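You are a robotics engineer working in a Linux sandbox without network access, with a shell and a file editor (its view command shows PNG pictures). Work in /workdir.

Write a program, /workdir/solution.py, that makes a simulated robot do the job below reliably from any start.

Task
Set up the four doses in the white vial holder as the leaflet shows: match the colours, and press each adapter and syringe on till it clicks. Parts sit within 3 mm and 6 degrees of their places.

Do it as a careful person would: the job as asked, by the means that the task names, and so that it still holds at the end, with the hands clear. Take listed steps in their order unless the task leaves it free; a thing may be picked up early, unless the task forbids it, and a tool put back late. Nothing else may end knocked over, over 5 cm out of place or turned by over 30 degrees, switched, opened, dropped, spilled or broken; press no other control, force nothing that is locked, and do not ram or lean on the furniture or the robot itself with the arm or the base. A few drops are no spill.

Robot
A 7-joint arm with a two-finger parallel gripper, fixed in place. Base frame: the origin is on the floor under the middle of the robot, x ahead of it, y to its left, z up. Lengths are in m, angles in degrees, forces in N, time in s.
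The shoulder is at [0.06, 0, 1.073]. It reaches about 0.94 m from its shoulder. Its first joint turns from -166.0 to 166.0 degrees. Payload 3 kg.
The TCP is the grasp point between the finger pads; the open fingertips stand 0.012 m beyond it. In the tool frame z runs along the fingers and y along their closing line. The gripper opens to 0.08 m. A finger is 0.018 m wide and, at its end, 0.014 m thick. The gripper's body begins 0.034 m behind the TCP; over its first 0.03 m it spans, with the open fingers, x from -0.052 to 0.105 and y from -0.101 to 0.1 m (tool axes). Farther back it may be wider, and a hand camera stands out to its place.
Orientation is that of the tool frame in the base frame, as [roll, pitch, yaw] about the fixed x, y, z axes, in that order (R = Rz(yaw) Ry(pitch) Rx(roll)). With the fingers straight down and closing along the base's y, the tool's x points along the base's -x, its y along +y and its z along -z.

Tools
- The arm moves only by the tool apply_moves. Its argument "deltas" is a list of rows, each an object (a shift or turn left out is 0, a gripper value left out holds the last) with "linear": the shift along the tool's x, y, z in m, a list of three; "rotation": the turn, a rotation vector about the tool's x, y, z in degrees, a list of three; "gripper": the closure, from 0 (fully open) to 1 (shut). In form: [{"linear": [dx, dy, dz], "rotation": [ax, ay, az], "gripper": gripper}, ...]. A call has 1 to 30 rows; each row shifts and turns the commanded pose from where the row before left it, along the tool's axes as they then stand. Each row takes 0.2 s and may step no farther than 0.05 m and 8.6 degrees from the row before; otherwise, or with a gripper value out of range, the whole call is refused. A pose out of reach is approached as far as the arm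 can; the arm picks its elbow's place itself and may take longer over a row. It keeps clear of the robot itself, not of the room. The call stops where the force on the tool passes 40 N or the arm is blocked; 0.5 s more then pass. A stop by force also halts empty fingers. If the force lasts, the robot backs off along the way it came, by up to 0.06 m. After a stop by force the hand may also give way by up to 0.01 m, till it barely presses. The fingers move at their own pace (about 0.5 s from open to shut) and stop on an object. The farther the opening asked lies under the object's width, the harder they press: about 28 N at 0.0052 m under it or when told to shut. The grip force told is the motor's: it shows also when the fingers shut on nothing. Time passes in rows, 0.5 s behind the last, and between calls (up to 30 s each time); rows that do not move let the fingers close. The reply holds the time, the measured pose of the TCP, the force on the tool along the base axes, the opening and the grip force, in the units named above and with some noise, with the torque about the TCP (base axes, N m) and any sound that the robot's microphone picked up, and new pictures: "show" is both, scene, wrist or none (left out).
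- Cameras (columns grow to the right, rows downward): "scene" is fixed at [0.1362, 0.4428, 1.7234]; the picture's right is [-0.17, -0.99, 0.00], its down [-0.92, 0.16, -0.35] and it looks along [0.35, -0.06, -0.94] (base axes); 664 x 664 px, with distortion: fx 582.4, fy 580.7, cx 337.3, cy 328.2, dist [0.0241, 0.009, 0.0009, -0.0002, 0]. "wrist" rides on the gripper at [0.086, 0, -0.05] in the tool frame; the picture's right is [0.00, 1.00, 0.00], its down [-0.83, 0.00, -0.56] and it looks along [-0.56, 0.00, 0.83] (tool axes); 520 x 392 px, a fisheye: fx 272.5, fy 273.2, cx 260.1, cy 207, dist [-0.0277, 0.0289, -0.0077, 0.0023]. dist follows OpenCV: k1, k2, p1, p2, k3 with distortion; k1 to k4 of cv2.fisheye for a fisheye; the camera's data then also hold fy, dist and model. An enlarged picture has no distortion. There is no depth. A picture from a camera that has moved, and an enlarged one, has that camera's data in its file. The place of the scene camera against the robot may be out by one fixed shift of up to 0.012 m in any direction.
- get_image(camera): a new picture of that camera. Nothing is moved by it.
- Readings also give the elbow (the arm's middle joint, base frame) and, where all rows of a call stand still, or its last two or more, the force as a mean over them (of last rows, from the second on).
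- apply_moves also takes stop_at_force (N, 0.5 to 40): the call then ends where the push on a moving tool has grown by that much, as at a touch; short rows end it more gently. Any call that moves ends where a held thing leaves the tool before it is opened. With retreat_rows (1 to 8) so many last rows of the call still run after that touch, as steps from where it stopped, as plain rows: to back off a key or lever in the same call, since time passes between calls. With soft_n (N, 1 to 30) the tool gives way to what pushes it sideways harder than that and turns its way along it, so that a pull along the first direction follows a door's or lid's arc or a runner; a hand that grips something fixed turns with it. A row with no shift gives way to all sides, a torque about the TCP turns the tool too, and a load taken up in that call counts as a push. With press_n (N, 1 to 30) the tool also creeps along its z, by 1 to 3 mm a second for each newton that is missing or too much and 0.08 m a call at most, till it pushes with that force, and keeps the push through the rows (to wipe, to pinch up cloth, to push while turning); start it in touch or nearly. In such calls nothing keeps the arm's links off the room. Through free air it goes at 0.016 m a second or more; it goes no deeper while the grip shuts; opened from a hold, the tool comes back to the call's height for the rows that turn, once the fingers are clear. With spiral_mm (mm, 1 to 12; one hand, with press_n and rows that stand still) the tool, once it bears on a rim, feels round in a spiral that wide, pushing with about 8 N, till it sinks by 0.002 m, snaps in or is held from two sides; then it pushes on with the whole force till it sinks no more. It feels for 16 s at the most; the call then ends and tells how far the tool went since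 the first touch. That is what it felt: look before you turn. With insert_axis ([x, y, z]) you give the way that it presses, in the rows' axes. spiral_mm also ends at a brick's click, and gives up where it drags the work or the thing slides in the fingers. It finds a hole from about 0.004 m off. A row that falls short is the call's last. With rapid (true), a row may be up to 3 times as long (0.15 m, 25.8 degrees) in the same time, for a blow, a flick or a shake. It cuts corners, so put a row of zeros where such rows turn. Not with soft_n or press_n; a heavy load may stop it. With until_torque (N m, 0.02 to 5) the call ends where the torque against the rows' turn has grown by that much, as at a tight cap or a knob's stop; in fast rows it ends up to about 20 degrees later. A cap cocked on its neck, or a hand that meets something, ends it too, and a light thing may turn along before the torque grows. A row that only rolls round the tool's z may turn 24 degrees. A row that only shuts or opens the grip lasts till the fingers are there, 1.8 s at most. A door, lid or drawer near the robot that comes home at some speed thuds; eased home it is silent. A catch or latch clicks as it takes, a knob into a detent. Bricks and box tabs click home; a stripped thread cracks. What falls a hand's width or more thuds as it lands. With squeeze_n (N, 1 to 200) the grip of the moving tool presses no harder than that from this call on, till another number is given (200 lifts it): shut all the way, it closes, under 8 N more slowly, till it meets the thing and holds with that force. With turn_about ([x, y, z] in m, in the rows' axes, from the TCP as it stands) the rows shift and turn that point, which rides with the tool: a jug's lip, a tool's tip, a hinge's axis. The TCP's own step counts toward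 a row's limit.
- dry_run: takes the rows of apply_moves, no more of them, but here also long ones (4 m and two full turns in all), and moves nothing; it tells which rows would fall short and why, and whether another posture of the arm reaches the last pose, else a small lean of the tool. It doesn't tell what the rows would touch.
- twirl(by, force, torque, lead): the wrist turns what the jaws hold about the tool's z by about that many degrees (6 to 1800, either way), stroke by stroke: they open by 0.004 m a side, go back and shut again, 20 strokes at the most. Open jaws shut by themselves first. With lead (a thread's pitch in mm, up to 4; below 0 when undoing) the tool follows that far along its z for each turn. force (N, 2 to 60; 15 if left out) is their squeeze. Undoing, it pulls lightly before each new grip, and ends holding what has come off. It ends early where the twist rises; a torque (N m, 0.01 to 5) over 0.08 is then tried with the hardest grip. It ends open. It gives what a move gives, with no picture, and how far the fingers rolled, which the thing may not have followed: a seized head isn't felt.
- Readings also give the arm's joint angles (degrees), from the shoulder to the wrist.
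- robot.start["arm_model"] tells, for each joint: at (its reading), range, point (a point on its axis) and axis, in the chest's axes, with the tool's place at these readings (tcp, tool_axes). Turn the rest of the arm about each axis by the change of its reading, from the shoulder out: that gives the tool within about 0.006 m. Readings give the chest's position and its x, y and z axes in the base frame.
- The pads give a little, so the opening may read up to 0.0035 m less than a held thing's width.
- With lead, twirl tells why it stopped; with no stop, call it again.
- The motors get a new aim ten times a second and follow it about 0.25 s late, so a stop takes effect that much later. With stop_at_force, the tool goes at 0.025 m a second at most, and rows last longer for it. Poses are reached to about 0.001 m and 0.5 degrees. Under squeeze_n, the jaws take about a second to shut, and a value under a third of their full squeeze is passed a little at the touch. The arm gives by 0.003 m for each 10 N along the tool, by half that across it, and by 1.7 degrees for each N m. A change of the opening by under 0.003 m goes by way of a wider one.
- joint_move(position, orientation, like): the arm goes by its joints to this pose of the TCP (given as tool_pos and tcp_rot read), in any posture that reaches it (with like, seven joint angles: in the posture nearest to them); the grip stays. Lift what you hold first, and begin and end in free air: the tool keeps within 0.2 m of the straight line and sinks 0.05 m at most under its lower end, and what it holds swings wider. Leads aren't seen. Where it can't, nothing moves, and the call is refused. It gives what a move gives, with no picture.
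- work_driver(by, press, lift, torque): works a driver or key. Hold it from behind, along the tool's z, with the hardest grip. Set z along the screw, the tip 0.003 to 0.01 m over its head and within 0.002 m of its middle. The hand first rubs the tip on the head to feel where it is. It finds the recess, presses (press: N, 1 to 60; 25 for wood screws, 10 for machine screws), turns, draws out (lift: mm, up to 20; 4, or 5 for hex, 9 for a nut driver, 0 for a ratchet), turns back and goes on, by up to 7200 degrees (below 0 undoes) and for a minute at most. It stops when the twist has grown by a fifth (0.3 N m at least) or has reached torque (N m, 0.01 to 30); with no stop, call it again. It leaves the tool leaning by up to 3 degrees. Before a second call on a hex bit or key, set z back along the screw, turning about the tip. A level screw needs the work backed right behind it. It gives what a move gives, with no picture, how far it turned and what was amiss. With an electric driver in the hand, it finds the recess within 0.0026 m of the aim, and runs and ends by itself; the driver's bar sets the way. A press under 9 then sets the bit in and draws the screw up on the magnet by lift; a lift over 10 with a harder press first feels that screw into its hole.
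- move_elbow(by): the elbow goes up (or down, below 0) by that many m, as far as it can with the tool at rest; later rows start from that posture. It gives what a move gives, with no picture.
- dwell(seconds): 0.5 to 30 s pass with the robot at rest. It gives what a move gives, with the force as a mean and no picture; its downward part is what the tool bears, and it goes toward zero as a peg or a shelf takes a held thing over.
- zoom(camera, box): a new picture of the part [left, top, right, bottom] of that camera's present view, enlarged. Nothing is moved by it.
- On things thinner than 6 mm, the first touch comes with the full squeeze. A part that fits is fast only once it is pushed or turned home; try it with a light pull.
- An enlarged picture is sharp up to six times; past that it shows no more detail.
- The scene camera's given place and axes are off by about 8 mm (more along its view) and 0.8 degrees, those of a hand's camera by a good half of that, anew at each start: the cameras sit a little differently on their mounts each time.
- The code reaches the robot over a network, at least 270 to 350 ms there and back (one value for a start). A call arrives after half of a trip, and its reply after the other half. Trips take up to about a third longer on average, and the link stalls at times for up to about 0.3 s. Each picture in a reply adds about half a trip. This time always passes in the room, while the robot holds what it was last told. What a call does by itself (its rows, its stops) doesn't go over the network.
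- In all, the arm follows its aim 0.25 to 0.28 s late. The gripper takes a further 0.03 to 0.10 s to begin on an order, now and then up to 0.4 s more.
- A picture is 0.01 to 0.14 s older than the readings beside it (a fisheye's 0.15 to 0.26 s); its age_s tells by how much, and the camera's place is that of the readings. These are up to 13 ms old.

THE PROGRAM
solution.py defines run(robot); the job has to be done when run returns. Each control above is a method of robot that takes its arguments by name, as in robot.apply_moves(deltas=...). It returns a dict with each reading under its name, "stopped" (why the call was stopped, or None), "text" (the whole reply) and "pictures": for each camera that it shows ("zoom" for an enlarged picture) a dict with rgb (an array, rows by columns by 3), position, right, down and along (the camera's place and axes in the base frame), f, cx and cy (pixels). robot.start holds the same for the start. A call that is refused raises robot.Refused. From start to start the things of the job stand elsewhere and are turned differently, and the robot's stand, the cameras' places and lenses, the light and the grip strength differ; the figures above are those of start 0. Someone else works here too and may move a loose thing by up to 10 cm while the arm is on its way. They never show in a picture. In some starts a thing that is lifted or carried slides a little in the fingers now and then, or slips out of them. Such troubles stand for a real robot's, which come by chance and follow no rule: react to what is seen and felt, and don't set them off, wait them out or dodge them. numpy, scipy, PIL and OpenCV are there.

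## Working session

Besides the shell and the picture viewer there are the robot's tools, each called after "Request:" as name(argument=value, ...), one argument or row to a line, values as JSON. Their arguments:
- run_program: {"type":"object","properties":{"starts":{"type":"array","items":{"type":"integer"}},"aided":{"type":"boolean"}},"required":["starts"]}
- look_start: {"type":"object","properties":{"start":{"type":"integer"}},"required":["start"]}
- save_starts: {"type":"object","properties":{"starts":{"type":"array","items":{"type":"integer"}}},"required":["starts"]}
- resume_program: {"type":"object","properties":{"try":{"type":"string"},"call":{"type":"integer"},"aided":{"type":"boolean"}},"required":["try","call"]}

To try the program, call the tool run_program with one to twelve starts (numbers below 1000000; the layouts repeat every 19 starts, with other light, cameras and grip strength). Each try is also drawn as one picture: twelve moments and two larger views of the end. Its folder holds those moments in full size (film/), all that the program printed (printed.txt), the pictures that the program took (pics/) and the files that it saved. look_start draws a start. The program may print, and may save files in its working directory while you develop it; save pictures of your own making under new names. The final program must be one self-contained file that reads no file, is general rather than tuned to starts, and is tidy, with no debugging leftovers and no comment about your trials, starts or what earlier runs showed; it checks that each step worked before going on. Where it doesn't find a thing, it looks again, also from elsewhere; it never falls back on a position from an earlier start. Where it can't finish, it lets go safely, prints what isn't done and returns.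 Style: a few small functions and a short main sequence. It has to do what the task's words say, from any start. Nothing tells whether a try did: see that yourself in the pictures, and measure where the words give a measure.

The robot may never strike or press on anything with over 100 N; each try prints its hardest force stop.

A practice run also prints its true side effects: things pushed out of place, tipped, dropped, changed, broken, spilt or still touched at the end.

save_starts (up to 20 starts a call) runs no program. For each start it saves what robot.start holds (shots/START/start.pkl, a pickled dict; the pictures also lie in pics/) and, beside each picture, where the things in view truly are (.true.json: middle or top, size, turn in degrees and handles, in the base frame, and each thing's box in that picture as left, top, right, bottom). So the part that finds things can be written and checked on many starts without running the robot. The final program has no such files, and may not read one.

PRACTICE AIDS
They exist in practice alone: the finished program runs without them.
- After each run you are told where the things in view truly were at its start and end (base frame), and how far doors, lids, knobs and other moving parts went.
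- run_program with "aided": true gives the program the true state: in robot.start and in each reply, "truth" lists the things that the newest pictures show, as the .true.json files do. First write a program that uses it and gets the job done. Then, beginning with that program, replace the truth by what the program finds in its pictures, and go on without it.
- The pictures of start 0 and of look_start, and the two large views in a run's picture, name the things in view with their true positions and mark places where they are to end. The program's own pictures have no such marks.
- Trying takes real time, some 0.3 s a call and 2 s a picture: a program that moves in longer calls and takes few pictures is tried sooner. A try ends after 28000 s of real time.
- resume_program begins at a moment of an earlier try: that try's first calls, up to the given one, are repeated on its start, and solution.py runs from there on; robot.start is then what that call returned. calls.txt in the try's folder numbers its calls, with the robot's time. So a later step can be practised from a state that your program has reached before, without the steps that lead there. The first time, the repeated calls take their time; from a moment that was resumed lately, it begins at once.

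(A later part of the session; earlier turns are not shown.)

```bash
cd /workdir; ls; wc -l src/*.py; cat src/a_core.py src/b_sight.py
```

```text
__pycache__
base.py
build.sh
dev.py
geo.py
mont.py
pics
rep.py
runs
shots
solution.py
src
start0
sub.py
t1.py
t10.py
t11.py
t12.py
t13.py
t14.py
t15.py
t16.py
t17.py
t18.py
t19.py
t2.py
t20.py
t21.py
t22.py
t23.py
t24.py
t25.py
t26.py
t27.py
t28.py
t3.py
t4.py
t5.py
t6.py
t7.py
t8.py
t9.py
tmp
  282 src/a_core.py
  142 src/b_sight.py
  125 src/c_parts.py
   68 src/d_room.py
   85 src/e_bench.py
  205 src/f_work.py
   41 src/z_dev.py
  948 total
"""Sets up the four doses: vials into their wells, neck plate, adapters, syringes.

Lengths are in m and angles in degrees unless a name says otherwise. A pose is a 4 x 4 matrix.
"""
from collections import namedtuple
from functools import cache, cached_property

import cv2
import numpy as np
from scipy.ndimage import gaussian_filter1d
from scipy.optimize import least_squares
from scipy.spatial.transform import Rotation

UP = np.array([0.0, 0.0, 1.0])
SHOULDER = np.array([0.06, 0.0, 1.073])
TABLE = 0.74
HOLDER_TOP = 0.022
WELLS = (np.arange(4) - 1.5) * 0.062
POSTS = (-0.131, 0.131)
LABEL = -0.0319
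PLATE_TOP = 0.013
FLAT = [0.01, 0.01, 1e-9, 1e-9, 1e-9, 0.05]
STANDING = [0.005, 0.005, 0.0005, 0.015, 0.015, 1e-9]
IN_HAND = [0.002, 0.001, 0.003, 0.005, 0.05, 0.005]

# rests: heights over the table at which the part may stand, the usual one first; seat: its height in its place;
# depth: how far it goes in; grip: height of the TCP over its foot; opening, width: of the fingers round it and on it;
# press: in N; turn: steps of yaw that leave it alike; profile: radii and the heights up to which they hold.
Kind = namedtuple("Kind", "rests seat depth grip opening width press turn profile")
KINDS = {
    "vial": Kind((0, 0.006, 0.022), 0.006, 0.016, 0.07, 0.036, 0.0195, 12, 10, [(0.021, 0.053), (0.01, 0.069)]),
    "plate": Kind((0, 0.0525, 0.0645), 0.0525, 0.016, 0.016, 0.066, 0.0507, 6, 180, None),
    "adapter": Kind((0, 0.022, 0.0655, 0.074), 0.067, 0.008, 0.035, 0.03, 0.014, 24, 10, [(0.0145, 0.018), (0.0075, 0.034)]),
    "syringe": Kind((0.006, 0.097), 0.092, 0.009, 0.109, 0.028, 0.0102, 12, 180, [(0.014, 0.092), (0.009, 0.13)]),
}
Part = namedtuple("Part", "kind colour")
PLATE = Part("plate", None)
PARTS = [Part(kind, colour) for kind in KINDS for colour in ([None] if kind == "plate" else range(4))]
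OVERVIEW = [(0, -0.1, 0.3, -90, 15), (0.18, -0.1, 0.32, -90, 20), (0.2, 0.06, 0.32, -90, 20), (0.12, 0.05, 0.32, -30, 25),
            (0, 0.06, 0.32, -90, 0), (-0.18, 0.06, 0.3, -130, 15), (-0.16, -0.1, 0.3, -90, 20)]
CLOSE_UPS = [(-0.03, 0, 0.17, -165, 0), (-0.04, -0.03, 0.17, -130, 20), (0, 0.03, 0.2, -90, -15),
             (0.02, -0.03, 0.17, -60, 20), (0.04, 0, 0.19, -10, 0)]
WIDE, NEAR = [110, 40, 410, 340], [160, 192, 360, 392]


class Trouble(Exception):
    """A step did not work."""


# ---------------------------------------------------------------- poses

def pose(xyz=(0, 0, 0), yaw=0.0, pitch=0.0, roll=0.0):
    T = np.eye(4)
    T[:3, :3] = Rotation.from_euler("xyz", [roll, pitch, yaw], degrees=True).as_matrix()
    T[:3, 3] = xyz
    return T


def nudge(step):
    """The pose for a shift and a rotation vector in radians."""
    T = pose(step[:3])
    T[:3, :3] = Rotation.from_rotvec(step[3:]).as_matrix()
    return T


def hand(xyz, yaw, lean=0.0):
    """Fingers down, the camera's side towards yaw; lean turns the fingers towards that side."""
    return pose(xyz, yaw, -lean, 180)


def put(T, points):
    return np.asarray(points, float) @ T[:3, :3].T + T[:3, 3]


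def shifted(T, by):
    return pose(by) @ T


def yaw_of(T):
    return np.degrees(np.arctan2(T[1, 0], T[0, 0]))


def tilt_of(T):
    """The angle between the pose's z and the vertical, up or down."""
    return np.degrees(np.arccos(min(abs(T[2, 2]), 1)))


def unit(v):
    return v / (np.linalg.norm(v, axis=-1, keepdims=True) + 1e-12)


inv = np.linalg.inv
MOUNT = pose((0.086, 0, -0.05), pitch=-34.08) @ pose(yaw=90)


# ---------------------------------------------------------------- pictures

class Lens:
    """What has been learnt about a camera: its mounting error and how it shows the colours."""

    def __init__(self):
        self.error, self.white, self.colours, self.table = np.zeros(6), None, None, None


class View:
    """A picture with its camera, and maps of what shows in it."""

    def __init__(self, picture, lens, opening=None):
        self.data, self.lens, self.opening = picture, lens, opening
        axes = np.array([picture["right"], picture["down"], picture["along"]]).T
        self.given = pose(picture["position"])
        self.given[:3, :3] = Rotation.from_matrix(axes).as_matrix()

    @property
    def camera(self):
        return self.given @ nudge(self.lens.error)

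    @property
    def tool(self):
        return self.given @ inv(MOUNT)

    @cached_property
    def rgb(self):
        rgb = self.data["rgb"].astype(np.float32)
        return rgb / (np.percentile(rgb.min(2), 97) if self.lens.white is None else self.lens.white)

    @cached_property
    def pale(self):
        return np.minimum(self.rgb.min(2), 1.1)

    @cached_property
    def vivid(self):
        return np.ptp(self.rgb, axis=2) / (self.rgb.max(2) + 0.05)

    @cached_property
    def hue(self):
        return chroma(cv2.GaussianBlur(self.rgb, (0, 0), 0.7))

    @cached_property
    def covered(self):
        """How much each pixel differs from the bare table (0 to 1)."""
        return np.minimum(np.linalg.norm(self.hue - self.lens.table, axis=2) / np.linalg.norm(self.lens.table), 1)

    @cached_property
    def tints(self):
        """For each of the four colours, how much each pixel is like it (0 to 1)."""
        hue, colours = self.hue, self.lens.colours
        strength, match = hue @ colours.T / (colours ** 2).sum(1), unit(hue) @ unit(colours).T
        return np.clip(strength / 0.3 - 1.1, 0, 1) * np.clip((match - 0.88) / 0.07, 0, 1)

    def project(self, points):
        d = self.data
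        x, y, z = np.moveaxis(put(inv(self.camera), points), -1, 0)
        centre = np.array([d["cx"], d["cy"]])
        if d.get("model") == "fisheye":
            r = np.hypot(x, y) + 1e-12
            angle = np.minimum(np.arctan2(r, z), 1.5)
            gain, centre = angle * np.polyval([*d["dist"][::-1], 1], angle ** 2) / r, centre - 0.5
        else:
            gain = 1 / np.maximum(z, 1e-3)
            if "dist" in d:
                gain = gain * np.polyval([d["dist"][1], d["dist"][0], 1], (x * x + y * y) * gain ** 2)
        return np.stack([x * gain * d["f"], y * gain * d.get("fy", d["f"])], -1) + centre

    def sample(self, image, points):
        """The image's values where these points show; NaN outside the picture."""
        return pixels(image, self.project(points))

    def hidden(self, points):
        """Which points lie behind the fingers."""
        if self.opening is None:
            return np.zeros(points.shape[:-1], bool)
        x, y, z = np.moveaxis(put(inv(self.tool), points) - MOUNT[:3, 3], -1, 0)
        part = -0.077 / np.minimum(x, -1e-6)
        return (part < 1) & (part * z < 0.064) & (part * np.abs(y) > 0.38 * self.opening)


def pixels(image, at):
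    """The image's values at these places; NaN outside it."""
    values = cv2.remap(image, at.reshape(-1, *at.shape[-2:]).astype(np.float32), None, cv2.INTER_LINEAR,
                       borderValue=[np.nan] * 4)
    return values.reshape(at.shape[:-1] + image.shape[2:])


def chroma(rgb):
    level = np.log(rgb + 0.04)
    return level - level.mean(-1, keepdims=True)


# ---------------------------------------------------------------- the arm

class Arm:
    """Keeps track of the commanded pose, the newest readings and what was heard."""

    def __init__(self, robot):
        self.robot, self.lens = robot, Lens()
        self.state, self.sounds = robot.start, []
        self.aim = self.pose

    @property
    def pose(self):
        roll, pitch, yaw = self.state["tcp_rot"]
        return pose(self.state["tool_pos"], yaw, pitch, roll)

    @property
    def width(self):
        return self.state["grip_width"]

    def call(self, control, **arguments):
        reply = getattr(self.robot, control)(**arguments)
        if "tool_pos" in reply:
            self.state = reply
        if "heard" in reply:
            self.sounds.append(str(reply["heard"]))
        return reply

    def move(self, *goals, step=0.04, width=None, rest=1, **options):
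        """Goes through the poses; returns True if it got there without a stop."""
        path = [self.aim] + [T for a, b in zip((self.aim,) + goals, goals) for T in line(a, b, step)]
        rows = [{"linear": row[:3, 3].tolist(),
                 "rotation": Rotation.from_matrix(row[:3, :3]).as_rotvec(degrees=True).tolist()}
                for row in (inv(a) @ b for a, b in zip(path, path[1:]))] + [{} for _ in range(rest)]
        if width is not None:
            rows[0]["gripper"] = 1 - width / 0.08
        for first in range(0, len(rows), 30):
            reply = self.call("apply_moves", deltas=rows[first:first + 30], **options)
            if reply["stopped"] or "out of reach" in reply["text"]:
                self.aim = self.pose
                return False
        self.aim = path[-1]
        return True

    def ease(self, goal, stages=3):
        """Comes to the goal in stages, each from the measured pose, to make up for friction; False at a touch."""
        for left in range(stages, 0, -1):
            self.aim = self.pose
            stage = shifted(goal, (self.aim - goal)[2, 3] * (1 - 1 / left) * UP)
            if not self.move(stage, step=0.004, rest=0, stop_at_force=5):
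                return False
        self.aim = self.pose
        return True

    def feel(self, goal, force, step=0.003):
        """Goes down to the goal, or till the push has grown by force; returns True if it met something."""
        met = not self.move(goal, step=step, stop_at_force=force)
        if met:
            self.aim = shifted(goal, (self.pose - goal)[2, 3] * UP)
        return met

    def rise(self, height, step=0.02):
        return self.move(shifted(self.aim, height * UP), step=step, rest=0)

    def look(self, box=None):
        if box is None:
            return View(self.call("get_image", camera="wrist")["pictures"]["wrist"], self.lens, self.width)
        return View(self.call("zoom", camera="wrist", box=box)["pictures"]["zoom"], self.lens, self.width)


def easiest_yaw(T):
    """The yaw at which the last joint is in the middle of its range, for a tool at this place."""
    x, y, _ = T[:3, 3] - SHOULDER
    return np.degrees(np.arctan2(y, x)) + 225


def wrist_yaw(T):
    """The tool's yaw, counted so that it runs without a jump over the last joint's range."""
    middle = easiest_yaw(T)
    return (yaw_of(T) - middle + 180) % 360 - 180 + middle


def line(start, goal, step):
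    """Poses along a straight line up to the goal, turning the way round that the last joint allows."""
    turn = wrist_yaw(goal) - wrist_yaw(start)
    rest = Rotation.from_matrix((inv(pose(yaw=turn) @ start) @ goal)[:3, :3]).as_rotvec()
    shift = goal[:3, 3] - start[:3, 3]
    count = int(max(1, np.ceil(np.linalg.norm(shift) / step),
                    np.ceil((abs(turn) + np.degrees(np.linalg.norm(rest))) / 8.4)))
    poses = []
    for part in np.arange(1, count + 1) / count:
        poses.append(pose(yaw=turn * part) @ start @ nudge([0, 0, 0, *rest * part]))
        poses[-1][:3, 3] = start[:3, 3] + shift * part
    return poses


# ---------------------------------------------------------------- matching shapes

def grid(frame, half, pitch):
    """A square of points in the frame's x-y plane."""
    line = np.arange(-round(half / pitch), round(half / pitch) + 1) * pitch
    x, y = np.meshgrid(line, line)
    return put(frame, np.stack([x, y, 0 * x], -1))


def mean_over(image, mask):
    return cv2.filter2D(image.astype(np.float32), -1, (mask / mask.sum()).astype(np.float32))


def best_pose(layers, frame, reach, pitch, yaws, size=0.17):
    """Slides and turns a flat shape round the frame; returns the best score and its pose.

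    Each layer is a function that gives a map's values at points and one that gives the shape's weights.
    """
    points = grid(frame, reach + size, pitch)
    near = np.abs(put(inv(frame), points)).max(-1) <= reach
    images = [values(points).astype(np.float32) for values, _ in layers]
    best = (-np.inf, frame)
    for yaw in yaws:
        u, v, _ = np.moveaxis(grid(pose(yaw=-yaw), size, pitch), -1, 0)
        score = sum(cv2.filter2D(np.nan_to_num(image), -1, weights(u, v).astype(np.float32))
                    for image, (_, weights) in zip(images, layers))
        at = np.unravel_index(np.where(near, score, -np.inf).argmax(), score.shape)
        if score[at] > best[0]:
            best = (score[at], pose(points[at], yaw_of(frame) + yaw))
    return best


def contrast(plus, *minus):
    return plus / plus.sum() - sum(mask / mask.sum() for mask in minus) / len(minus)


def circle(centre, radius, count=32):
    """Points and directions of an outline; the brighter side lies outside, or inside if radius < 0."""
    angle = np.arange(count) * 2 * np.pi / count
    out = np.stack([np.cos(angle), np.sin(angle), 0 * angle], 1)
    return np.hstack([centre + radius * out, np.cross(out, UP)])


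def rectangle(centre, length, breadth, counts=(8, 3)):
    sides = []
    for out in np.array([[0, 1, 0], [0, -1, 0], [1, 0, 0], [-1, 0, 0]]):
        along = np.cross(out, UP)
        for part in np.linspace(-0.8, 0.8, counts[abs(out[0])]):
            sides.append([*(centre + (out + part * along) * [length / 2, breadth / 2, 0]), *along])
    return np.array(sides)


def edges(view, image, T, outline, reach):
    """Seeks the outline, set at pose T, up to reach to either side; returns a measure of misfit.

    The measure takes a new pose and gives each edge point's distance from it, in m at the thing.
    """
    points = put(T, outline[:, :3])
    at = view.project(points)
    along = unit(view.project(put(T, outline[:, :3] + 1e-4 * outline[:, 3:])) - at)
    across = np.stack([along[:, 1], -along[:, 0]], 1)
    scale = view.data["f"] / np.linalg.norm(points - view.camera[:3, 3], axis=1).mean()
    steps = np.arange(-round(2 * reach * scale) - 5, round(2 * reach * scale) + 6) / 2
    line = at[:, None] + steps[:, None] * across[:, None]
    profile = np.mean([pixels(image, line + side * along[:, None]) for side in (-1, 0, 1)], 0)
    slope = gaussian_filter1d(profile, 1.6, axis=1, order=1, mode="nearest")
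    if image.ndim == 3:
        slope = np.linalg.norm(slope, axis=2)
    peak = np.nan_to_num(slope)[:, 4:-4].argmax(1) + 4
    a, b, c = (slope[np.arange(len(peak)), peak + k] for k in (-1, 0, 1))
    seen = (b > 0.008) & (b >= a) & (b >= c)
    offset = steps[peak] + 0.25 * (a - c) / np.minimum(a - 2 * b + c, -1e-9)
    found = at + offset[:, None] * across
    return lambda T: ((view.project(put(T, outline[:, :3])) - found) * across).sum(1)[seen] / scale


def solve(misfit, spread, start=0.0):
    """The best step, each of whose values is expected to lie within its spread; stray edges count for little."""
    def costs(x):
        error = misfit(x * spread) / 2e-4
        return np.append(np.sign(error) * np.sqrt(0.5 * np.log1p(error ** 2)), x)
    return least_squares(costs, start / np.array(spread), method="lm").x * spread


# ---------------------------------------------------------------- the holder

def holder_shape(u, v):
    """Masks of the holder's coloured parts, of its white top and of the table round it."""
    du = np.where(np.abs(u) < 0.124, np.abs(u % 0.062 - 0.031), 1)
    marks = [(np.hypot(du, v) < 0.015 + m) | ((du < 0.02 + m / 2) & (np.abs(v - LABEL) < 0.005 + m / 2))
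             for m in (0, 0.008)]
    within = [(np.abs(u) < 0.145 + m) & (np.abs(v) < 0.042 + m) for m in (-0.002, 0.006, 0.018)]
    return marks[0], within[0] & ~marks[1], within[2] & ~within[1]


def spot_holder(view, frame, reach, pitch, yaws):
    def weights(order):
        return lambda u, v: contrast(*(holder_shape(u, v)[k] for k in order))
    layers = [(lambda points: view.sample(view.pale, points + HOLDER_TOP * UP), weights((1, 0, 2))),
              (lambda points: view.sample(view.vivid, points + HOLDER_TOP * UP), weights((0, 1, 2)))]
    return best_pose(layers, frame, reach, pitch, yaws)


HOLDER_OUTLINE = np.vstack([circle([u, 0, HOLDER_TOP], 0.0215) for u in WELLS]
                           + [rectangle([u, LABEL, HOLDER_TOP], 0.0437, 0.0127) for u in WELLS])


def calibrate(views, holder):
    """Fits the holder's pose and the hand camera's mounting error to the pictures."""
    lens = views[0].lens
    starts = [spot_holder(view, holder, 0.03, 0.002, range(-4, 5)) for view in views]
    pairs = [(view, T) for view, (score, T) in zip(views, starts) if score > 0.5]
    if len(pairs) < 4:
        raise Trouble("the holder was not seen well enough")
    for reach in (0.003, 0.0015, 0.001):
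        misfits = [edges(view, view.pale, T, HOLDER_OUTLINE, reach) for view, T in pairs]

        def misfit(x):
            lens.error = x[6:]
            return np.concatenate([measure(holder @ nudge(x[:6])) for measure in misfits])
        step = solve(misfit, FLAT + [0.004] * 3 + [0.007] * 3)
        rest = np.median(np.abs(misfit(step)))
        holder = holder @ nudge(step[:6])
        pairs = [(view, holder) for view, _ in pairs]
    if rest > 0.0004:
        raise Trouble("the pictures of the holder do not agree")
    return holder, rest


def learn_colours(views, holder):
    """Takes white from the holder's top, the four colours from its labels and the table's from beside it."""
    def colour(spots):
        points = put(holder, [(u, v, HOLDER_TOP) for u, v in spots])
        return np.nanmedian([view.sample(np.float32(view.data["rgb"]), points) for view in views], (0, 1))
    lens = views[0].lens
    lens.white = colour([(u, v) for u in (-0.062, 0, 0.062) for v in (-0.015, 0, 0.015, 0.03)])
    lens.colours = chroma(np.array([colour([(u + du, LABEL) for du in (-0.012, 0, 0.012)]) for u in WELLS])
                          / lens.white)
    around = [(u, v) for u in np.arange(-0.2, 0.15, 0.01) for v in np.arange(-0.2, -0.05, 0.01)]
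    lens.table = chroma(colour(around) / lens.white)
```

```bash
cd /workdir; cat src/c_parts.py src/d_room.py
```

```text
# ---------------------------------------------------------------- the loose parts

def evidence(view, kind, points, pitch):
    """How much the picture looks as if a part stood at each point: by its top, and by each colour."""
    @cache
    def shows(height, out=0.0, angle=0):
        side = put(pose(yaw=angle), unit((view.camera[:3, 3] - points) * [1, 1, 0]))
        spots = points + height * UP + out * side
        return np.where(view.hidden(spots)[..., None], -9, view.project(spots))

    def ring(image, height, inner, outer):
        radius = np.linalg.norm(grid(pose(), outer + pitch, pitch), axis=-1)
        mask = np.clip(np.minimum(outer - radius, radius - (inner or -1)) / pitch + 0.5, 0, 1)
        values = pixels(image, shows(height))
        return mean_over(np.nan_to_num(values), mask) + 0 * values

    def front(image, height, out):
        return np.mean([pixels(image, shows(height, out, angle)) for angle in (-45, 0, 45)], 0)

    pale, tints = view.pale, view.tints
    if kind == "vial":
        top = np.minimum((ring(pale, 0.0685, 0.0055, 0.009) - ring(pale, 0.0685, 0, 0.003)) / 0.12,
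                         (0.25 - ring(view.vivid, 0.0685, 0, 0.009)) / 0.1)
        hues = (front(tints, 0.0375, 0.021) - np.maximum(front(tints, 0.015, 0.021), front(tints, 0.0685, 0.006))) / 0.5
    elif kind == "adapter":
        dark = np.maximum(ring(pale, 0.034, 0, 0.003), ring(pale, 0.034, 0.009, 0.012))
        top = (ring(pale, 0.034, 0.0048, 0.007) - dark) / 0.15
        hues = (front(tints, 0.018, 0.012) - ring(tints, 0.018, 0.02, 0.024)) / 0.6
    else:
        top = (ring(pale, 0.0915, 0.007, 0.011) - ring(pale, 0.0915, 0.017, 0.021)) / 0.12
        hues = (ring(tints, 0.13, 0, 0.008) - ring(tints, 0.13, 0.011, 0.015)) / 0.7
    return np.clip([top, *np.moveaxis(hues, -1, 0)], -0.3, 1)


def spot_parts(views, kind, frame, reach, pitch=0.002):
    """For each colour, the best score and pose of a part that stands on the frame's plane."""
    if kind == "plate":
        score, plate = spot_plate(views, frame, reach, 0.003, range(-90, 90, 2))
        return {None: (score / 0.7, plate)}
    points = grid(frame, reach + 0.03, pitch)
    signs = np.array([evidence(view, kind, points, pitch) for view in views])
    signs = np.maximum(np.nansum(signs, 0), 0) / (np.isfinite(signs).sum(0) + 0.7)
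    near = np.abs(put(inv(frame), points)).max(-1) <= reach
    scores = np.sqrt(signs[0] * signs[1:]) * near
    return [(score.max(), pose(points[np.unravel_index(score.argmax(), score.shape)])) for score in scores]


def merged(views, image_of, height):
    """A function that gives the mean, over the pictures, of a map at points raised by height."""
    def values(points):
        points = points + height * UP
        seen = np.array([np.where(view.hidden(points), np.nan, view.sample(image_of(view), points)) for view in views])
        return np.nansum(seen, 0) / np.maximum(np.isfinite(seen).sum(0), 1)
    return values


def spot_plate(views, frame, reach, pitch, yaws):
    def weights(u, v):
        hole = np.min([np.hypot(u - well, v) for well in WELLS], 0)
        within = [(np.abs(u) < 0.141 + m) & (np.abs(v) < 0.0255 + m) for m in (0, 0.01)]
        return contrast(within[0] & (hole > 0.0125), hole < 0.0125, within[1] & ~within[0])
    return best_pose([(merged(views, lambda view: view.covered, PLATE_TOP), weights)], frame, reach, pitch, yaws)


def spot_leaflet(views, holder):
    """The middle of the leaflet's foot, with y pointing the way that it leans."""
    def weights(u, v):
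        board = (np.abs(u) < 0.21) & (v > 0) & (v < 0.02)
        return contrast(board, (np.abs(u) < 0.225) & (np.abs(v) < 0.02) & ~board)
    layers = [(merged(views, lambda view: view.covered * view.pale, 0), weights)]
    return best_pose(layers, holder @ pose((0, 0.25, 0)), 0.15, 0.003, range(-30, 31), 0.23)


def arc(eye, radius, height, angles):
    """Points of a rim, their angles counted from the eye's side; brighter within and above if radius > 0."""
    out = np.array([put(pose(yaw=angle), unit(eye * [1, 1, 0])) for angle in angles])
    return np.hstack([abs(radius) * out + height * UP, np.sign(radius) * np.cross(UP, out)])


def sides(eye, radius, low, high):
    """The two edges of a cylinder as the eye sees them; brighter within."""
    limit = np.degrees(np.arccos(min(radius / np.hypot(*eye[:2]), 0.9)))
    points = np.vstack([arc(eye, radius, height, (-limit, limit))[:, :3] for height in np.linspace(low, high, 8)])
    return np.hstack([points, np.sign(np.cross(eye, points) * UP)])


def outlines(view, part, T):
    """Pairs of a map and an outline by which the part can be measured."""
    if part == PLATE:
        rims = [circle([u, 0, PLATE_TOP], 0.0125) for u in WELLS]
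        return [(view.rgb, np.vstack(rims + [rectangle([0, 0, PLATE_TOP], 0.282, 0.051, (24, 4))]))]
    colour, eye = view.lens.colours[part.colour], put(inv(T), view.camera[:3, 3])
    strength, front = view.hue @ colour / (colour @ colour), np.linspace(-60, 60, 21)
    if part.kind == "vial":
        band = [arc(eye, 0.0211, 0.0275, front), arc(eye, -0.0211, 0.04675, 0.75 * front), sides(eye, 0.0212, 0.03, 0.045)]
        return [(strength, np.vstack(band)), (view.pale, circle([0, 0, 0.0691], 0.00435))]
    if part.kind == "adapter":
        skirt = [arc(eye, 0.0143, 0.0005, front), sides(eye, 0.01435, 0.001, 0.007), sides(eye, 0.0143, 0.015, 0.018)]
        port = arc(eye, 0.0073, 0.0339, np.append(front[::2], 180 + front[::2]))
        return [(strength, np.vstack(skirt + [arc(eye, -0.0075, 0.021, front)])), (view.rgb, port)]
    band = [arc(eye, 0.0079, 0.0511, front), sides(eye, 0.008, 0.054, 0.072), arc(eye, -0.014, 0.0868, front[::2] / 5)]
    cap = [arc(eye, 0.009, 0.1297, np.append(front, 180 + 1.4 * front)), arc(eye, 0.009, 0.1273, (-80, -70, -60, 60, 70, 80))]
    return [(strength, np.vstack(band)), (view.rgb, np.vstack(cap))]


def fit_part(views, part, T, spread, about=None, reaches=(0.004, 0.002, 0.001)):
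    """Sets the part's pose by its outline; returns the share of the outline in view that fits, and the pose.

    The spread tells how far it may be shifted and turned in the frame about, which is its own if none is given.
    """
    about, step = T if about is None else about, np.zeros(6)

    def moved(x):
        return about @ nudge(x) @ inv(about) @ T

    def misfit(x):
        return np.concatenate([measure(moved(x)) for measure in misfits])
    for reach in reaches:
        shapes = [(view, *pair) for view in views for pair in outlines(view, part, moved(step))]
        misfits = [edges(view, image, moved(step), outline, reach) for view, image, outline in shapes]
        step = solve(misfit, spread, step)
    in_view = sum(np.isfinite(view.sample(view.pale, put(moved(step), outline[:, :3]))).sum() for view, _, outline in shapes)
    return (np.abs(misfit(step)) < 0.0005).sum() / max(in_view, 40), moved(step)


# ---------------------------------------------------------------- room for the hand

def column(radius, top):
    """Points on an upright cylinder that stands at the origin."""
    rim = np.vstack([circle(np.zeros(3), radius, 12)[:, :3], np.zeros(3)])
    return np.vstack([rim + rise * UP for rise in np.linspace(0, top, int(top / 0.008) + 2)])


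def slab(length, breadth, top):
    """Points on the top of a box that stands at the origin."""
    u, v = np.meshgrid(*(np.linspace(-size / 2, size / 2, int(size / 0.008) + 2) for size in (length, breadth)))
    return np.stack([u.ravel(), v.ravel(), top + 0 * u.ravel()], 1)


@cache
def shape(kind):
    """Points on a part, in its own frame."""
    if kind == "plate":
        return np.vstack([slab(0.282, 0.051, top) for top in (0, PLATE_TOP)])
    return np.vstack([column(radius, top) for radius, top in KINDS[kind].profile])


def bounds(points):
    """The box round the points, by its middle and half size."""
    low, high = points.min(0, keepdims=True), points.max(0, keepdims=True)
    return (low + high) / 2, (high - low) / 2


def hand_boxes(opening):
    """The hand in the tool frame: fingers, body, camera and wrist, each box by its middle and half size."""
    side = opening / 2
    spans = np.array([(-0.010, 0.010, side + 0.015, -0.006, 0.012),
                      (-0.011, 0.011, side + 0.022, -0.016, -0.006),
                      (-0.011, 0.011, side + 0.027, -0.036, -0.016),
                      (-0.024, 0.024, 0.103, -0.05, -0.034),
                      (-0.033, 0.033, 0.103, -0.11, -0.048),
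                      (0.0, 0.106, 0.025, -0.11, -0.05),
                      (-0.055, 0.11, 0.06, -0.3, -0.06)])
    back, front, half, low, high = spans.T
    return (np.stack([back + front, 0 * half, low + high], 1) / 2,
            np.stack([front - back, 2 * half, high - low], 1) / 2)


def gap(T, boxes, points):
    """The least distance from the boxes, set at pose T, to the points; below 0 where they overlap."""
    out = np.abs(put(inv(T), points)[:, None] - boxes[0]) - boxes[1]
    return (np.linalg.norm(np.maximum(out, 0), axis=2) + np.minimum(out.max(2), 0)).min()


def stretch(T):
    """By how much the pose is too far from the shoulder (above 0) or too near it (below 0)."""
    flange = put(T, (0, 0, -0.21)) - SHOULDER
    x, y, z = flange @ T[:3, :3]
    return max(np.hypot(np.hypot(x, y) - 0.088, z) - 0.7, 0) + min(np.hypot(*flange[:2]) - 0.315, 0)


def in_reach(T):
    """Whether the arm gets to this pose, and a little above it, with its last joint well within its range."""
    return abs(wrist_yaw(T) - easiest_yaw(T)) < 145 and not stretch(T) and not stretch(shifted(T, 0.07 * UP))


def reachable(T):
    """The pose, drawn in or pushed out as far as the arm needs."""
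    for _ in range(4):
        T = shifted(T, -stretch(T) * unit((T[:3, 3] - SHOULDER) * [1, 1, 0]))
    return T
```

```bash
cd /workdir; cat src/e_bench.py src/f_work.py src/z_dev.py
```

```text
# ---------------------------------------------------------------- the bench

class Bench:
    """What is known of the things on the table, and the looks that tell it."""

    def __init__(self, arm):
        self.arm = arm
        self.holder = self.leaflet = self.stand = None
        self.places, self.done = {}, set()
        self.load = self.held = None

    @property
    def holding(self):
        return self.load is not None and self.arm.width > KINDS[self.load.kind].width / 2

    def seat(self, part):
        return self.holder @ pose((0 if part == PLATE else WELLS[part.colour], 0, KINDS[part.kind].seat))

    def obstacles(self, without=None):
        """Points on all that the hand has to keep clear of."""
        post = np.vstack([column(0.0065, 0.063), column(0.004, 0.077)])
        points = [put(self.holder, np.vstack([slab(0.29, 0.084, HOLDER_TOP)] + [post + (u, 0, 0) for u in POSTS]))]
        points += [put(T, shape(part.kind)) for part, T in self.places.items() if part != without]
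        if self.stand is not None:
            points.append(put(self.stand, slab(0.06, 0.22, 0.04)))
        if self.leaflet is not None:
            points.append(put(self.leaflet @ pose((0, -0.005, 0), roll=70), slab(0.42, 0.28, 0) + (0, 0.14, 0)))
        return np.vstack(points)

    def travel(self, goal, width=None):
        """Rises, crosses no higher than is needed to clear all things, and comes down to the goal."""
        arm, points = self.arm, self.obstacles(self.load)
        bodies = [(np.eye(4), hand_boxes(max(arm.width, width or 0)))]
        if self.load:
            bodies.append((self.held, bounds(shape(self.load.kind))))
        for height in np.arange(max(arm.aim[2, 3], goal[2, 3]), TABLE + 0.4, 0.01):
            ends = [reachable(shifted(T, (height - T[2, 3]) * UP)) for T in (arm.aim, goal)]
            near = points[points[:, 2] > height - 0.16]
            if not len(near) or all(gap(T @ at, boxes, near) > 0.012 for T in line(*ends, 0.02) for at, boxes in bodies):
                break
        if not arm.move(*ends, goal, width=width, rest=2):
            raise Trouble("it slipped out" if self.load and not self.holding else "the arm was stopped on its way")

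    def look_from(self, spots):
        views = []
        for u, v, height, yaw, lean in spots:
            self.travel(reachable(self.holder @ hand((u, v, height), yaw, lean)), width=0.08)
            views.append(self.arm.look())
        return views

    def find_holder(self):
        """Finds the holder roughly in the first pictures, then exactly with the hand's camera."""
        pictures = self.arm.robot.start["pictures"].values()
        score, self.holder = max((spot_holder(View(picture, Lens()), pose((0.4, 0.3, TABLE)), 0.4, 0.005, range(0, 360, 3))
                                  for picture in pictures), key=lambda best: best[0])
        if score < 0.7:
            raise Trouble("the holder was not found")
        far = self.look_from(OVERVIEW)
        near = self.look_from(CLOSE_UPS)
        self.holder, rest = calibrate(near, self.holder)
        learn_colours(near, self.holder)
        debug("holder", self.holder[:3, 3], yaw_of(self.holder), rest, self.arm.lens.error)
        self.take_stock([View(view.data, view.lens, view.opening) for view in far + near])

    def take_stock(self, views):
        """Notes where the leaflet is, and all parts that are not yet in their places."""
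        score, leaflet = spot_leaflet(views, self.holder)
        if score > 0.35:
            self.leaflet = leaflet
        self.places = {part: self.places[part] for part in self.done}
        for kind in KINDS:
            wanted = [part for part in PARTS if part.kind == kind and part not in self.done]
            found = [spot_parts(views, kind, shifted(self.holder, rest * UP), 0.16 if k else 0.34)
                     for k, rest in enumerate(KINDS[kind].rests) if wanted]
            for part in wanted:
                score, place = max((finds[part.colour] for finds in found), key=lambda find: find[0])
                debug("  stock", *part, [round(float(finds[part.colour][0]), 2) for finds in found])
                if score > 0.5:
                    self.places[part] = place
        row = [T[:3, 3] for part, T in self.places.items() if part.kind == "syringe" and part not in self.done]
        if len(row) == 4:
            along = np.linalg.svd(row - np.mean(row, 0))[2][0]
            self.stand = pose((*np.mean(row, 0)[:2], TABLE), np.degrees(np.arctan2(along[0], -along[1])))


# ---------------------------------------------------------------- taking and setting parts

def best_hand(bench, part, grips, opening):
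    """Of the given hand poses the roomiest; where several have room, an upright one that needs little turning."""
    boxes, points, easy = hand_boxes(opening), bench.obstacles(part), wrist_yaw(bench.arm.aim)

    def merit(T):
        room = gap(T, boxes, points)
        return min(room, 0.006) + 0.2 * min(room, 0.02) - 2.5e-4 * tilt_of(T) - 1e-5 * abs(wrist_yaw(T) - easy)
    best = max(filter(in_reach, grips), key=merit, default=None)
    if best is None:
        raise Trouble("it is out of reach")
    return best, gap(best, boxes, points)


def take(bench, part, grip, opening):
    """Comes down to the grip, shuts the fingers, checks what they hold and lifts it."""
    arm = bench.arm
    arm.move(shifted(grip, 0.035 * UP), width=opening, rest=2)
    if not arm.ease(shifted(grip, 0.011 * UP)) or arm.feel(grip, 4):
        raise Trouble("the hand met something on its way down")
    arm.move(width=0)
    bench.load, bench.held = part, inv(arm.pose) @ bench.places[part]
    if measure(bench) < 0.45:
        let_go(bench, opening)
        raise Trouble("it does not sit right in the fingers")
    arm.rise(0.05 if part.kind == "syringe" else 0.01, 0.01)


def pick(bench, part):
    """Takes a round part that stands upright."""
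    arm, spec, base = bench.arm, KINDS[part.kind], bench.places[part][:3, 3]
    facing = yaw_of(bench.stand if part.kind == "syringe" else bench.holder)
    grips = [hand(base + (spec.grip + abs(lean) * 7e-5) * UP, facing + yaw, lean)
             for yaw in range(0, 360, spec.turn) for lean in (0, -10, 10, 20, 30, 40)]
    grip, room = best_hand(bench, part, grips, spec.opening)
    debug("pick", *part, round(yaw_of(inv(bench.holder) @ grip)), round(np.degrees(np.arcsin(grip[2, 0]))), room)
    bench.travel(shifted(grip, 0.05 * UP), width=0.06)
    share, stands = fit_part([arm.look(WIDE)], part, pose(base, yaw_of(grip)), STANDING)
    debug("  hover", share, stands[:3, 3] - base, round(tilt_of(stands), 1))
    if share < 0.5:
        raise Trouble("it is no longer where it was seen")
    bench.places[part] = stands
    take(bench, part, shifted(grip, put(stands, spec.grip * UP) - base - spec.grip * UP), spec.opening)


def measure(bench):
    """Notes where the part now sits in the fingers; returns how well its outline fits there."""
    part, view = bench.load, bench.arm.look(WIDE if bench.load == PLATE else NEAR)
    if not bench.holding:
        raise Trouble("it is not in the fingers")
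    share, seen = fit_part([view], part, view.tool @ bench.held, IN_HAND, view.tool)
    if share < 0.6:
        slides = [pose((x, 0, z), pitch=tilt) for tilt in (0, -10, 10) for x in (0, -0.005, 0.005) for z in (0, 0.006)]
        fits = [fit_part([view], part, view.tool @ slide @ bench.held, IN_HAND, view.tool) for slide in slides]
        debug("  again", share, max(fit[0] for fit in fits))
        share, seen = max([(share + 0.05, seen)] + fits, key=lambda fit: fit[0])
    change = inv(bench.held) @ inv(view.tool) @ seen
    debug("  held", bench.arm.width, round(share, 2), change[:3, 3], "tilt %.1f" % np.degrees(change[0, 2]))
    if share > 0.4:
        bench.held = inv(view.tool) @ seen
    return share


def carry(bench, target, depth, opening):
    """Brings the part over the target, turned as suits the hand; returns the target so turned."""
    goals = [target @ pose(yaw=yaw) @ inv(bench.held) for yaw in range(0, 360, KINDS[bench.load.kind].turn)]
    goal, room = best_hand(bench, bench.load, goals, opening)
    debug("  carry", round(yaw_of(inv(bench.holder) @ goal)), room)
    bench.travel(shifted(goal, (depth + 0.018) * UP))
    return goal @ bench.held


def lower(bench, target, depth, force, aside=0.0):
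    """Lines the part up over the target and presses it down; returns how high above the target it ended."""
    arm = bench.arm
    measure(bench)
    goal = target @ inv(bench.held) @ pose((aside, 0, 0))
    arm.sounds.clear()
    if arm.ease(shifted(goal, (depth + 0.003) * UP)):
        debug("  over", (arm.pose - goal)[:2, 3])
        arm.feel(shifted(goal, -0.016 * UP), force)
    measure(bench)
    left = inv(target) @ arm.pose @ bench.held
    debug("  pressed", left[:3, 3], round(tilt_of(left), 1), arm.sounds)
    return left[2, 3]


def let_go(bench, opening):
    bench.load = None
    bench.arm.move(width=opening)
    bench.arm.rise(0.04)


def set_down(bench, spot, opening):
    """Stands the part gently on the spot."""
    depth = 0.036 if bench.load.kind == "syringe" else 0.016
    bench.places[bench.load] = spot = carry(bench, spot, depth, opening)
    lower(bench, spot, depth, 4)
    let_go(bench, opening)


def put_in(bench):
    """Presses the part into its seat, feeling to either side if it does not go in."""
    arm, part, spec = bench.arm, bench.load, KINDS[bench.load.kind]
    seat = carry(bench, bench.seat(part), spec.depth, spec.opening)
    for aside in (0, 0, 0.0015, -0.0015, 0.003, -0.003):
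        height = lower(bench, seat, spec.depth, spec.press, aside)
        clicked = any("snap" in sound for sound in arm.sounds)
        if (clicked or height < 0.001) if part.kind in ("adapter", "syringe") else height < 0.003:
            bench.places[part] = seat
            bench.done.add(part)
            return let_go(bench, spec.opening)
        arm.rise(spec.depth + 0.018 - height, 0.005)
    raise Trouble("it would not go in")


# ---------------------------------------------------------------- the neck plate

def view_plate(bench):
    """Looks at the plate from close by and returns its exact pose."""
    plate = bench.places[PLATE]
    side = -90 if abs(yaw_of(inv(bench.holder) @ plate)) < 90 else 90
    bench.travel(reachable(plate @ pose(yaw=side) @ hand((0.015, 0, 0.2), 0)), width=0.08)
    view = bench.arm.look(WIDE)
    if plate[2, 3] < TABLE + 0.01:
        _, plate = spot_plate([view], plate, 0.015, 0.001, range(-4, 5))
    share, plate = fit_part([view], PLATE, plate, FLAT)
    debug("plate", share, plate[:3, 3], yaw_of(plate), (plate - bench.places[PLATE])[:3, 3])
    if share < 0.5:
        raise Trouble("it is no longer where it was seen")
    bench.places[PLATE] = plate
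    return plate


def park_plate(bench, plate):
    """Lifts the plate by its two middle holes and lays it on the vials, where its sides are free."""
    grips = [plate @ hand((0, 0, 0.0055), yaw, lean) @ pose((0, 0, -0.012)) for yaw in (90, 270) for lean in (0, 5, 10)]
    grip, room = best_hand(bench, PLATE, grips, 0.048)
    debug("  along", room, round(yaw_of(inv(bench.holder) @ grip)), round(tilt_of(grip)))
    bench.travel(shifted(grip, 0.035 * UP), width=0.048)
    take(bench, PLATE, grip, 0.048)
    set_down(bench, bench.holder @ pose((-0.031, 0, 0.0645)), 0.048)


def pick_plate(bench):
    """Takes the plate across its middle, after moving it if the hand has no room for that."""
    spec = KINDS["plate"]
    for attempt in range(2):
        plate = view_plate(bench)
        grips = [plate @ hand((u, 0, spec.grip), yaw) for yaw in (0, 180) for u in (0, -0.008, 0.008)]
        grip, room = best_hand(bench, PLATE, grips, spec.opening)
        debug("  across", room)
        if room > 0.005 or plate[2, 3] > TABLE + 0.05:
            bench.travel(shifted(grip, 0.035 * UP), width=spec.opening)
            return take(bench, PLATE, grip, spec.opening)
        park_plate(bench, plate)


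# ---------------------------------------------------------------- the job

def free_hand(bench):
    """Stands what the hand holds back where it came from, or else right where it is, and lifts the hand."""
    arm = bench.arm
    if bench.holding:
        opening = max(arm.width + 0.005, KINDS[bench.load.kind].opening if bench.load != PLATE else 0)
        try:
            set_down(bench, bench.places[bench.load], opening)
        except Trouble:
            if bench.holding:
                arm.feel(shifted(arm.aim, (TABLE - arm.aim[2, 3]) * UP), 4, 0.005)
                let_go(bench, opening)
    bench.load = None
    arm.rise(0.04)


def set_part(bench, part):
    for attempt in range(5):
        try:
            if attempt:
                bench.take_stock(bench.look_from(OVERVIEW))
            if part not in bench.places:
                raise Trouble("it was not found")
            pick_plate(bench) if part == PLATE else pick(bench, part)
            return put_in(bench)
        except Trouble as trouble:
            print(*part, trouble)
            debug("TROUBLE", *part, trouble)
            free_hand(bench)
    raise Trouble("gave up")


def run(robot):
    bench = Bench(Arm(robot))
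    try:
        bench.find_holder()
        for part in PARTS:
            set_part(bench, part)
    except Trouble as trouble:
        print("Not done:", trouble)
    for spot in [(-0.06, -0.1, 0.27, -115, -10), (0.06, -0.1, 0.27, -65, -10)]:
        bench.look_from([spot])
        bench.arm.look([110, 70, 410, 370])


import pickle, time
np.set_printoptions(suppress=True, precision=1, linewidth=200)
LOG = []
NOTES = open("notes.txt", "w")


def debug(*things):
    def show(t):
        if isinstance(t, np.ndarray):
            return str((t * 1000).round(1))
        return "%.4f" % t if isinstance(t, (float, np.floating)) else str(t)
    print("[%d]" % len(LOG), *map(show, things), file=NOTES, flush=True)


plain_call, plain_move, plain_run = Arm.call, Arm.move, run


def logged_call(self, control, **arguments):
    reply = plain_call(self, control, **arguments)
    LOG.append(dict(control=control, arguments=arguments, aim=self.aim, reply=dict(reply)))
    if reply.get("stopped") and ("stop_at_force" not in arguments or "leaves" in str(reply["stopped"])):
        debug("STOP", reply["stopped"])
    if "heard" in reply and reply["heard"] != "snap":
        debug("HEARD", reply["heard"])
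    return reply


def logged_move(self, *goals, **options):
    done = plain_move(self, *goals, **options)
    LOG[-1]["after"] = self.aim
    return done


def run(robot):
    Arm.call, Arm.move = logged_call, logged_move
    try:
        plain_run(robot)
    finally:
        pickle.dump(LOG, open("log.pkl", "wb"))
```

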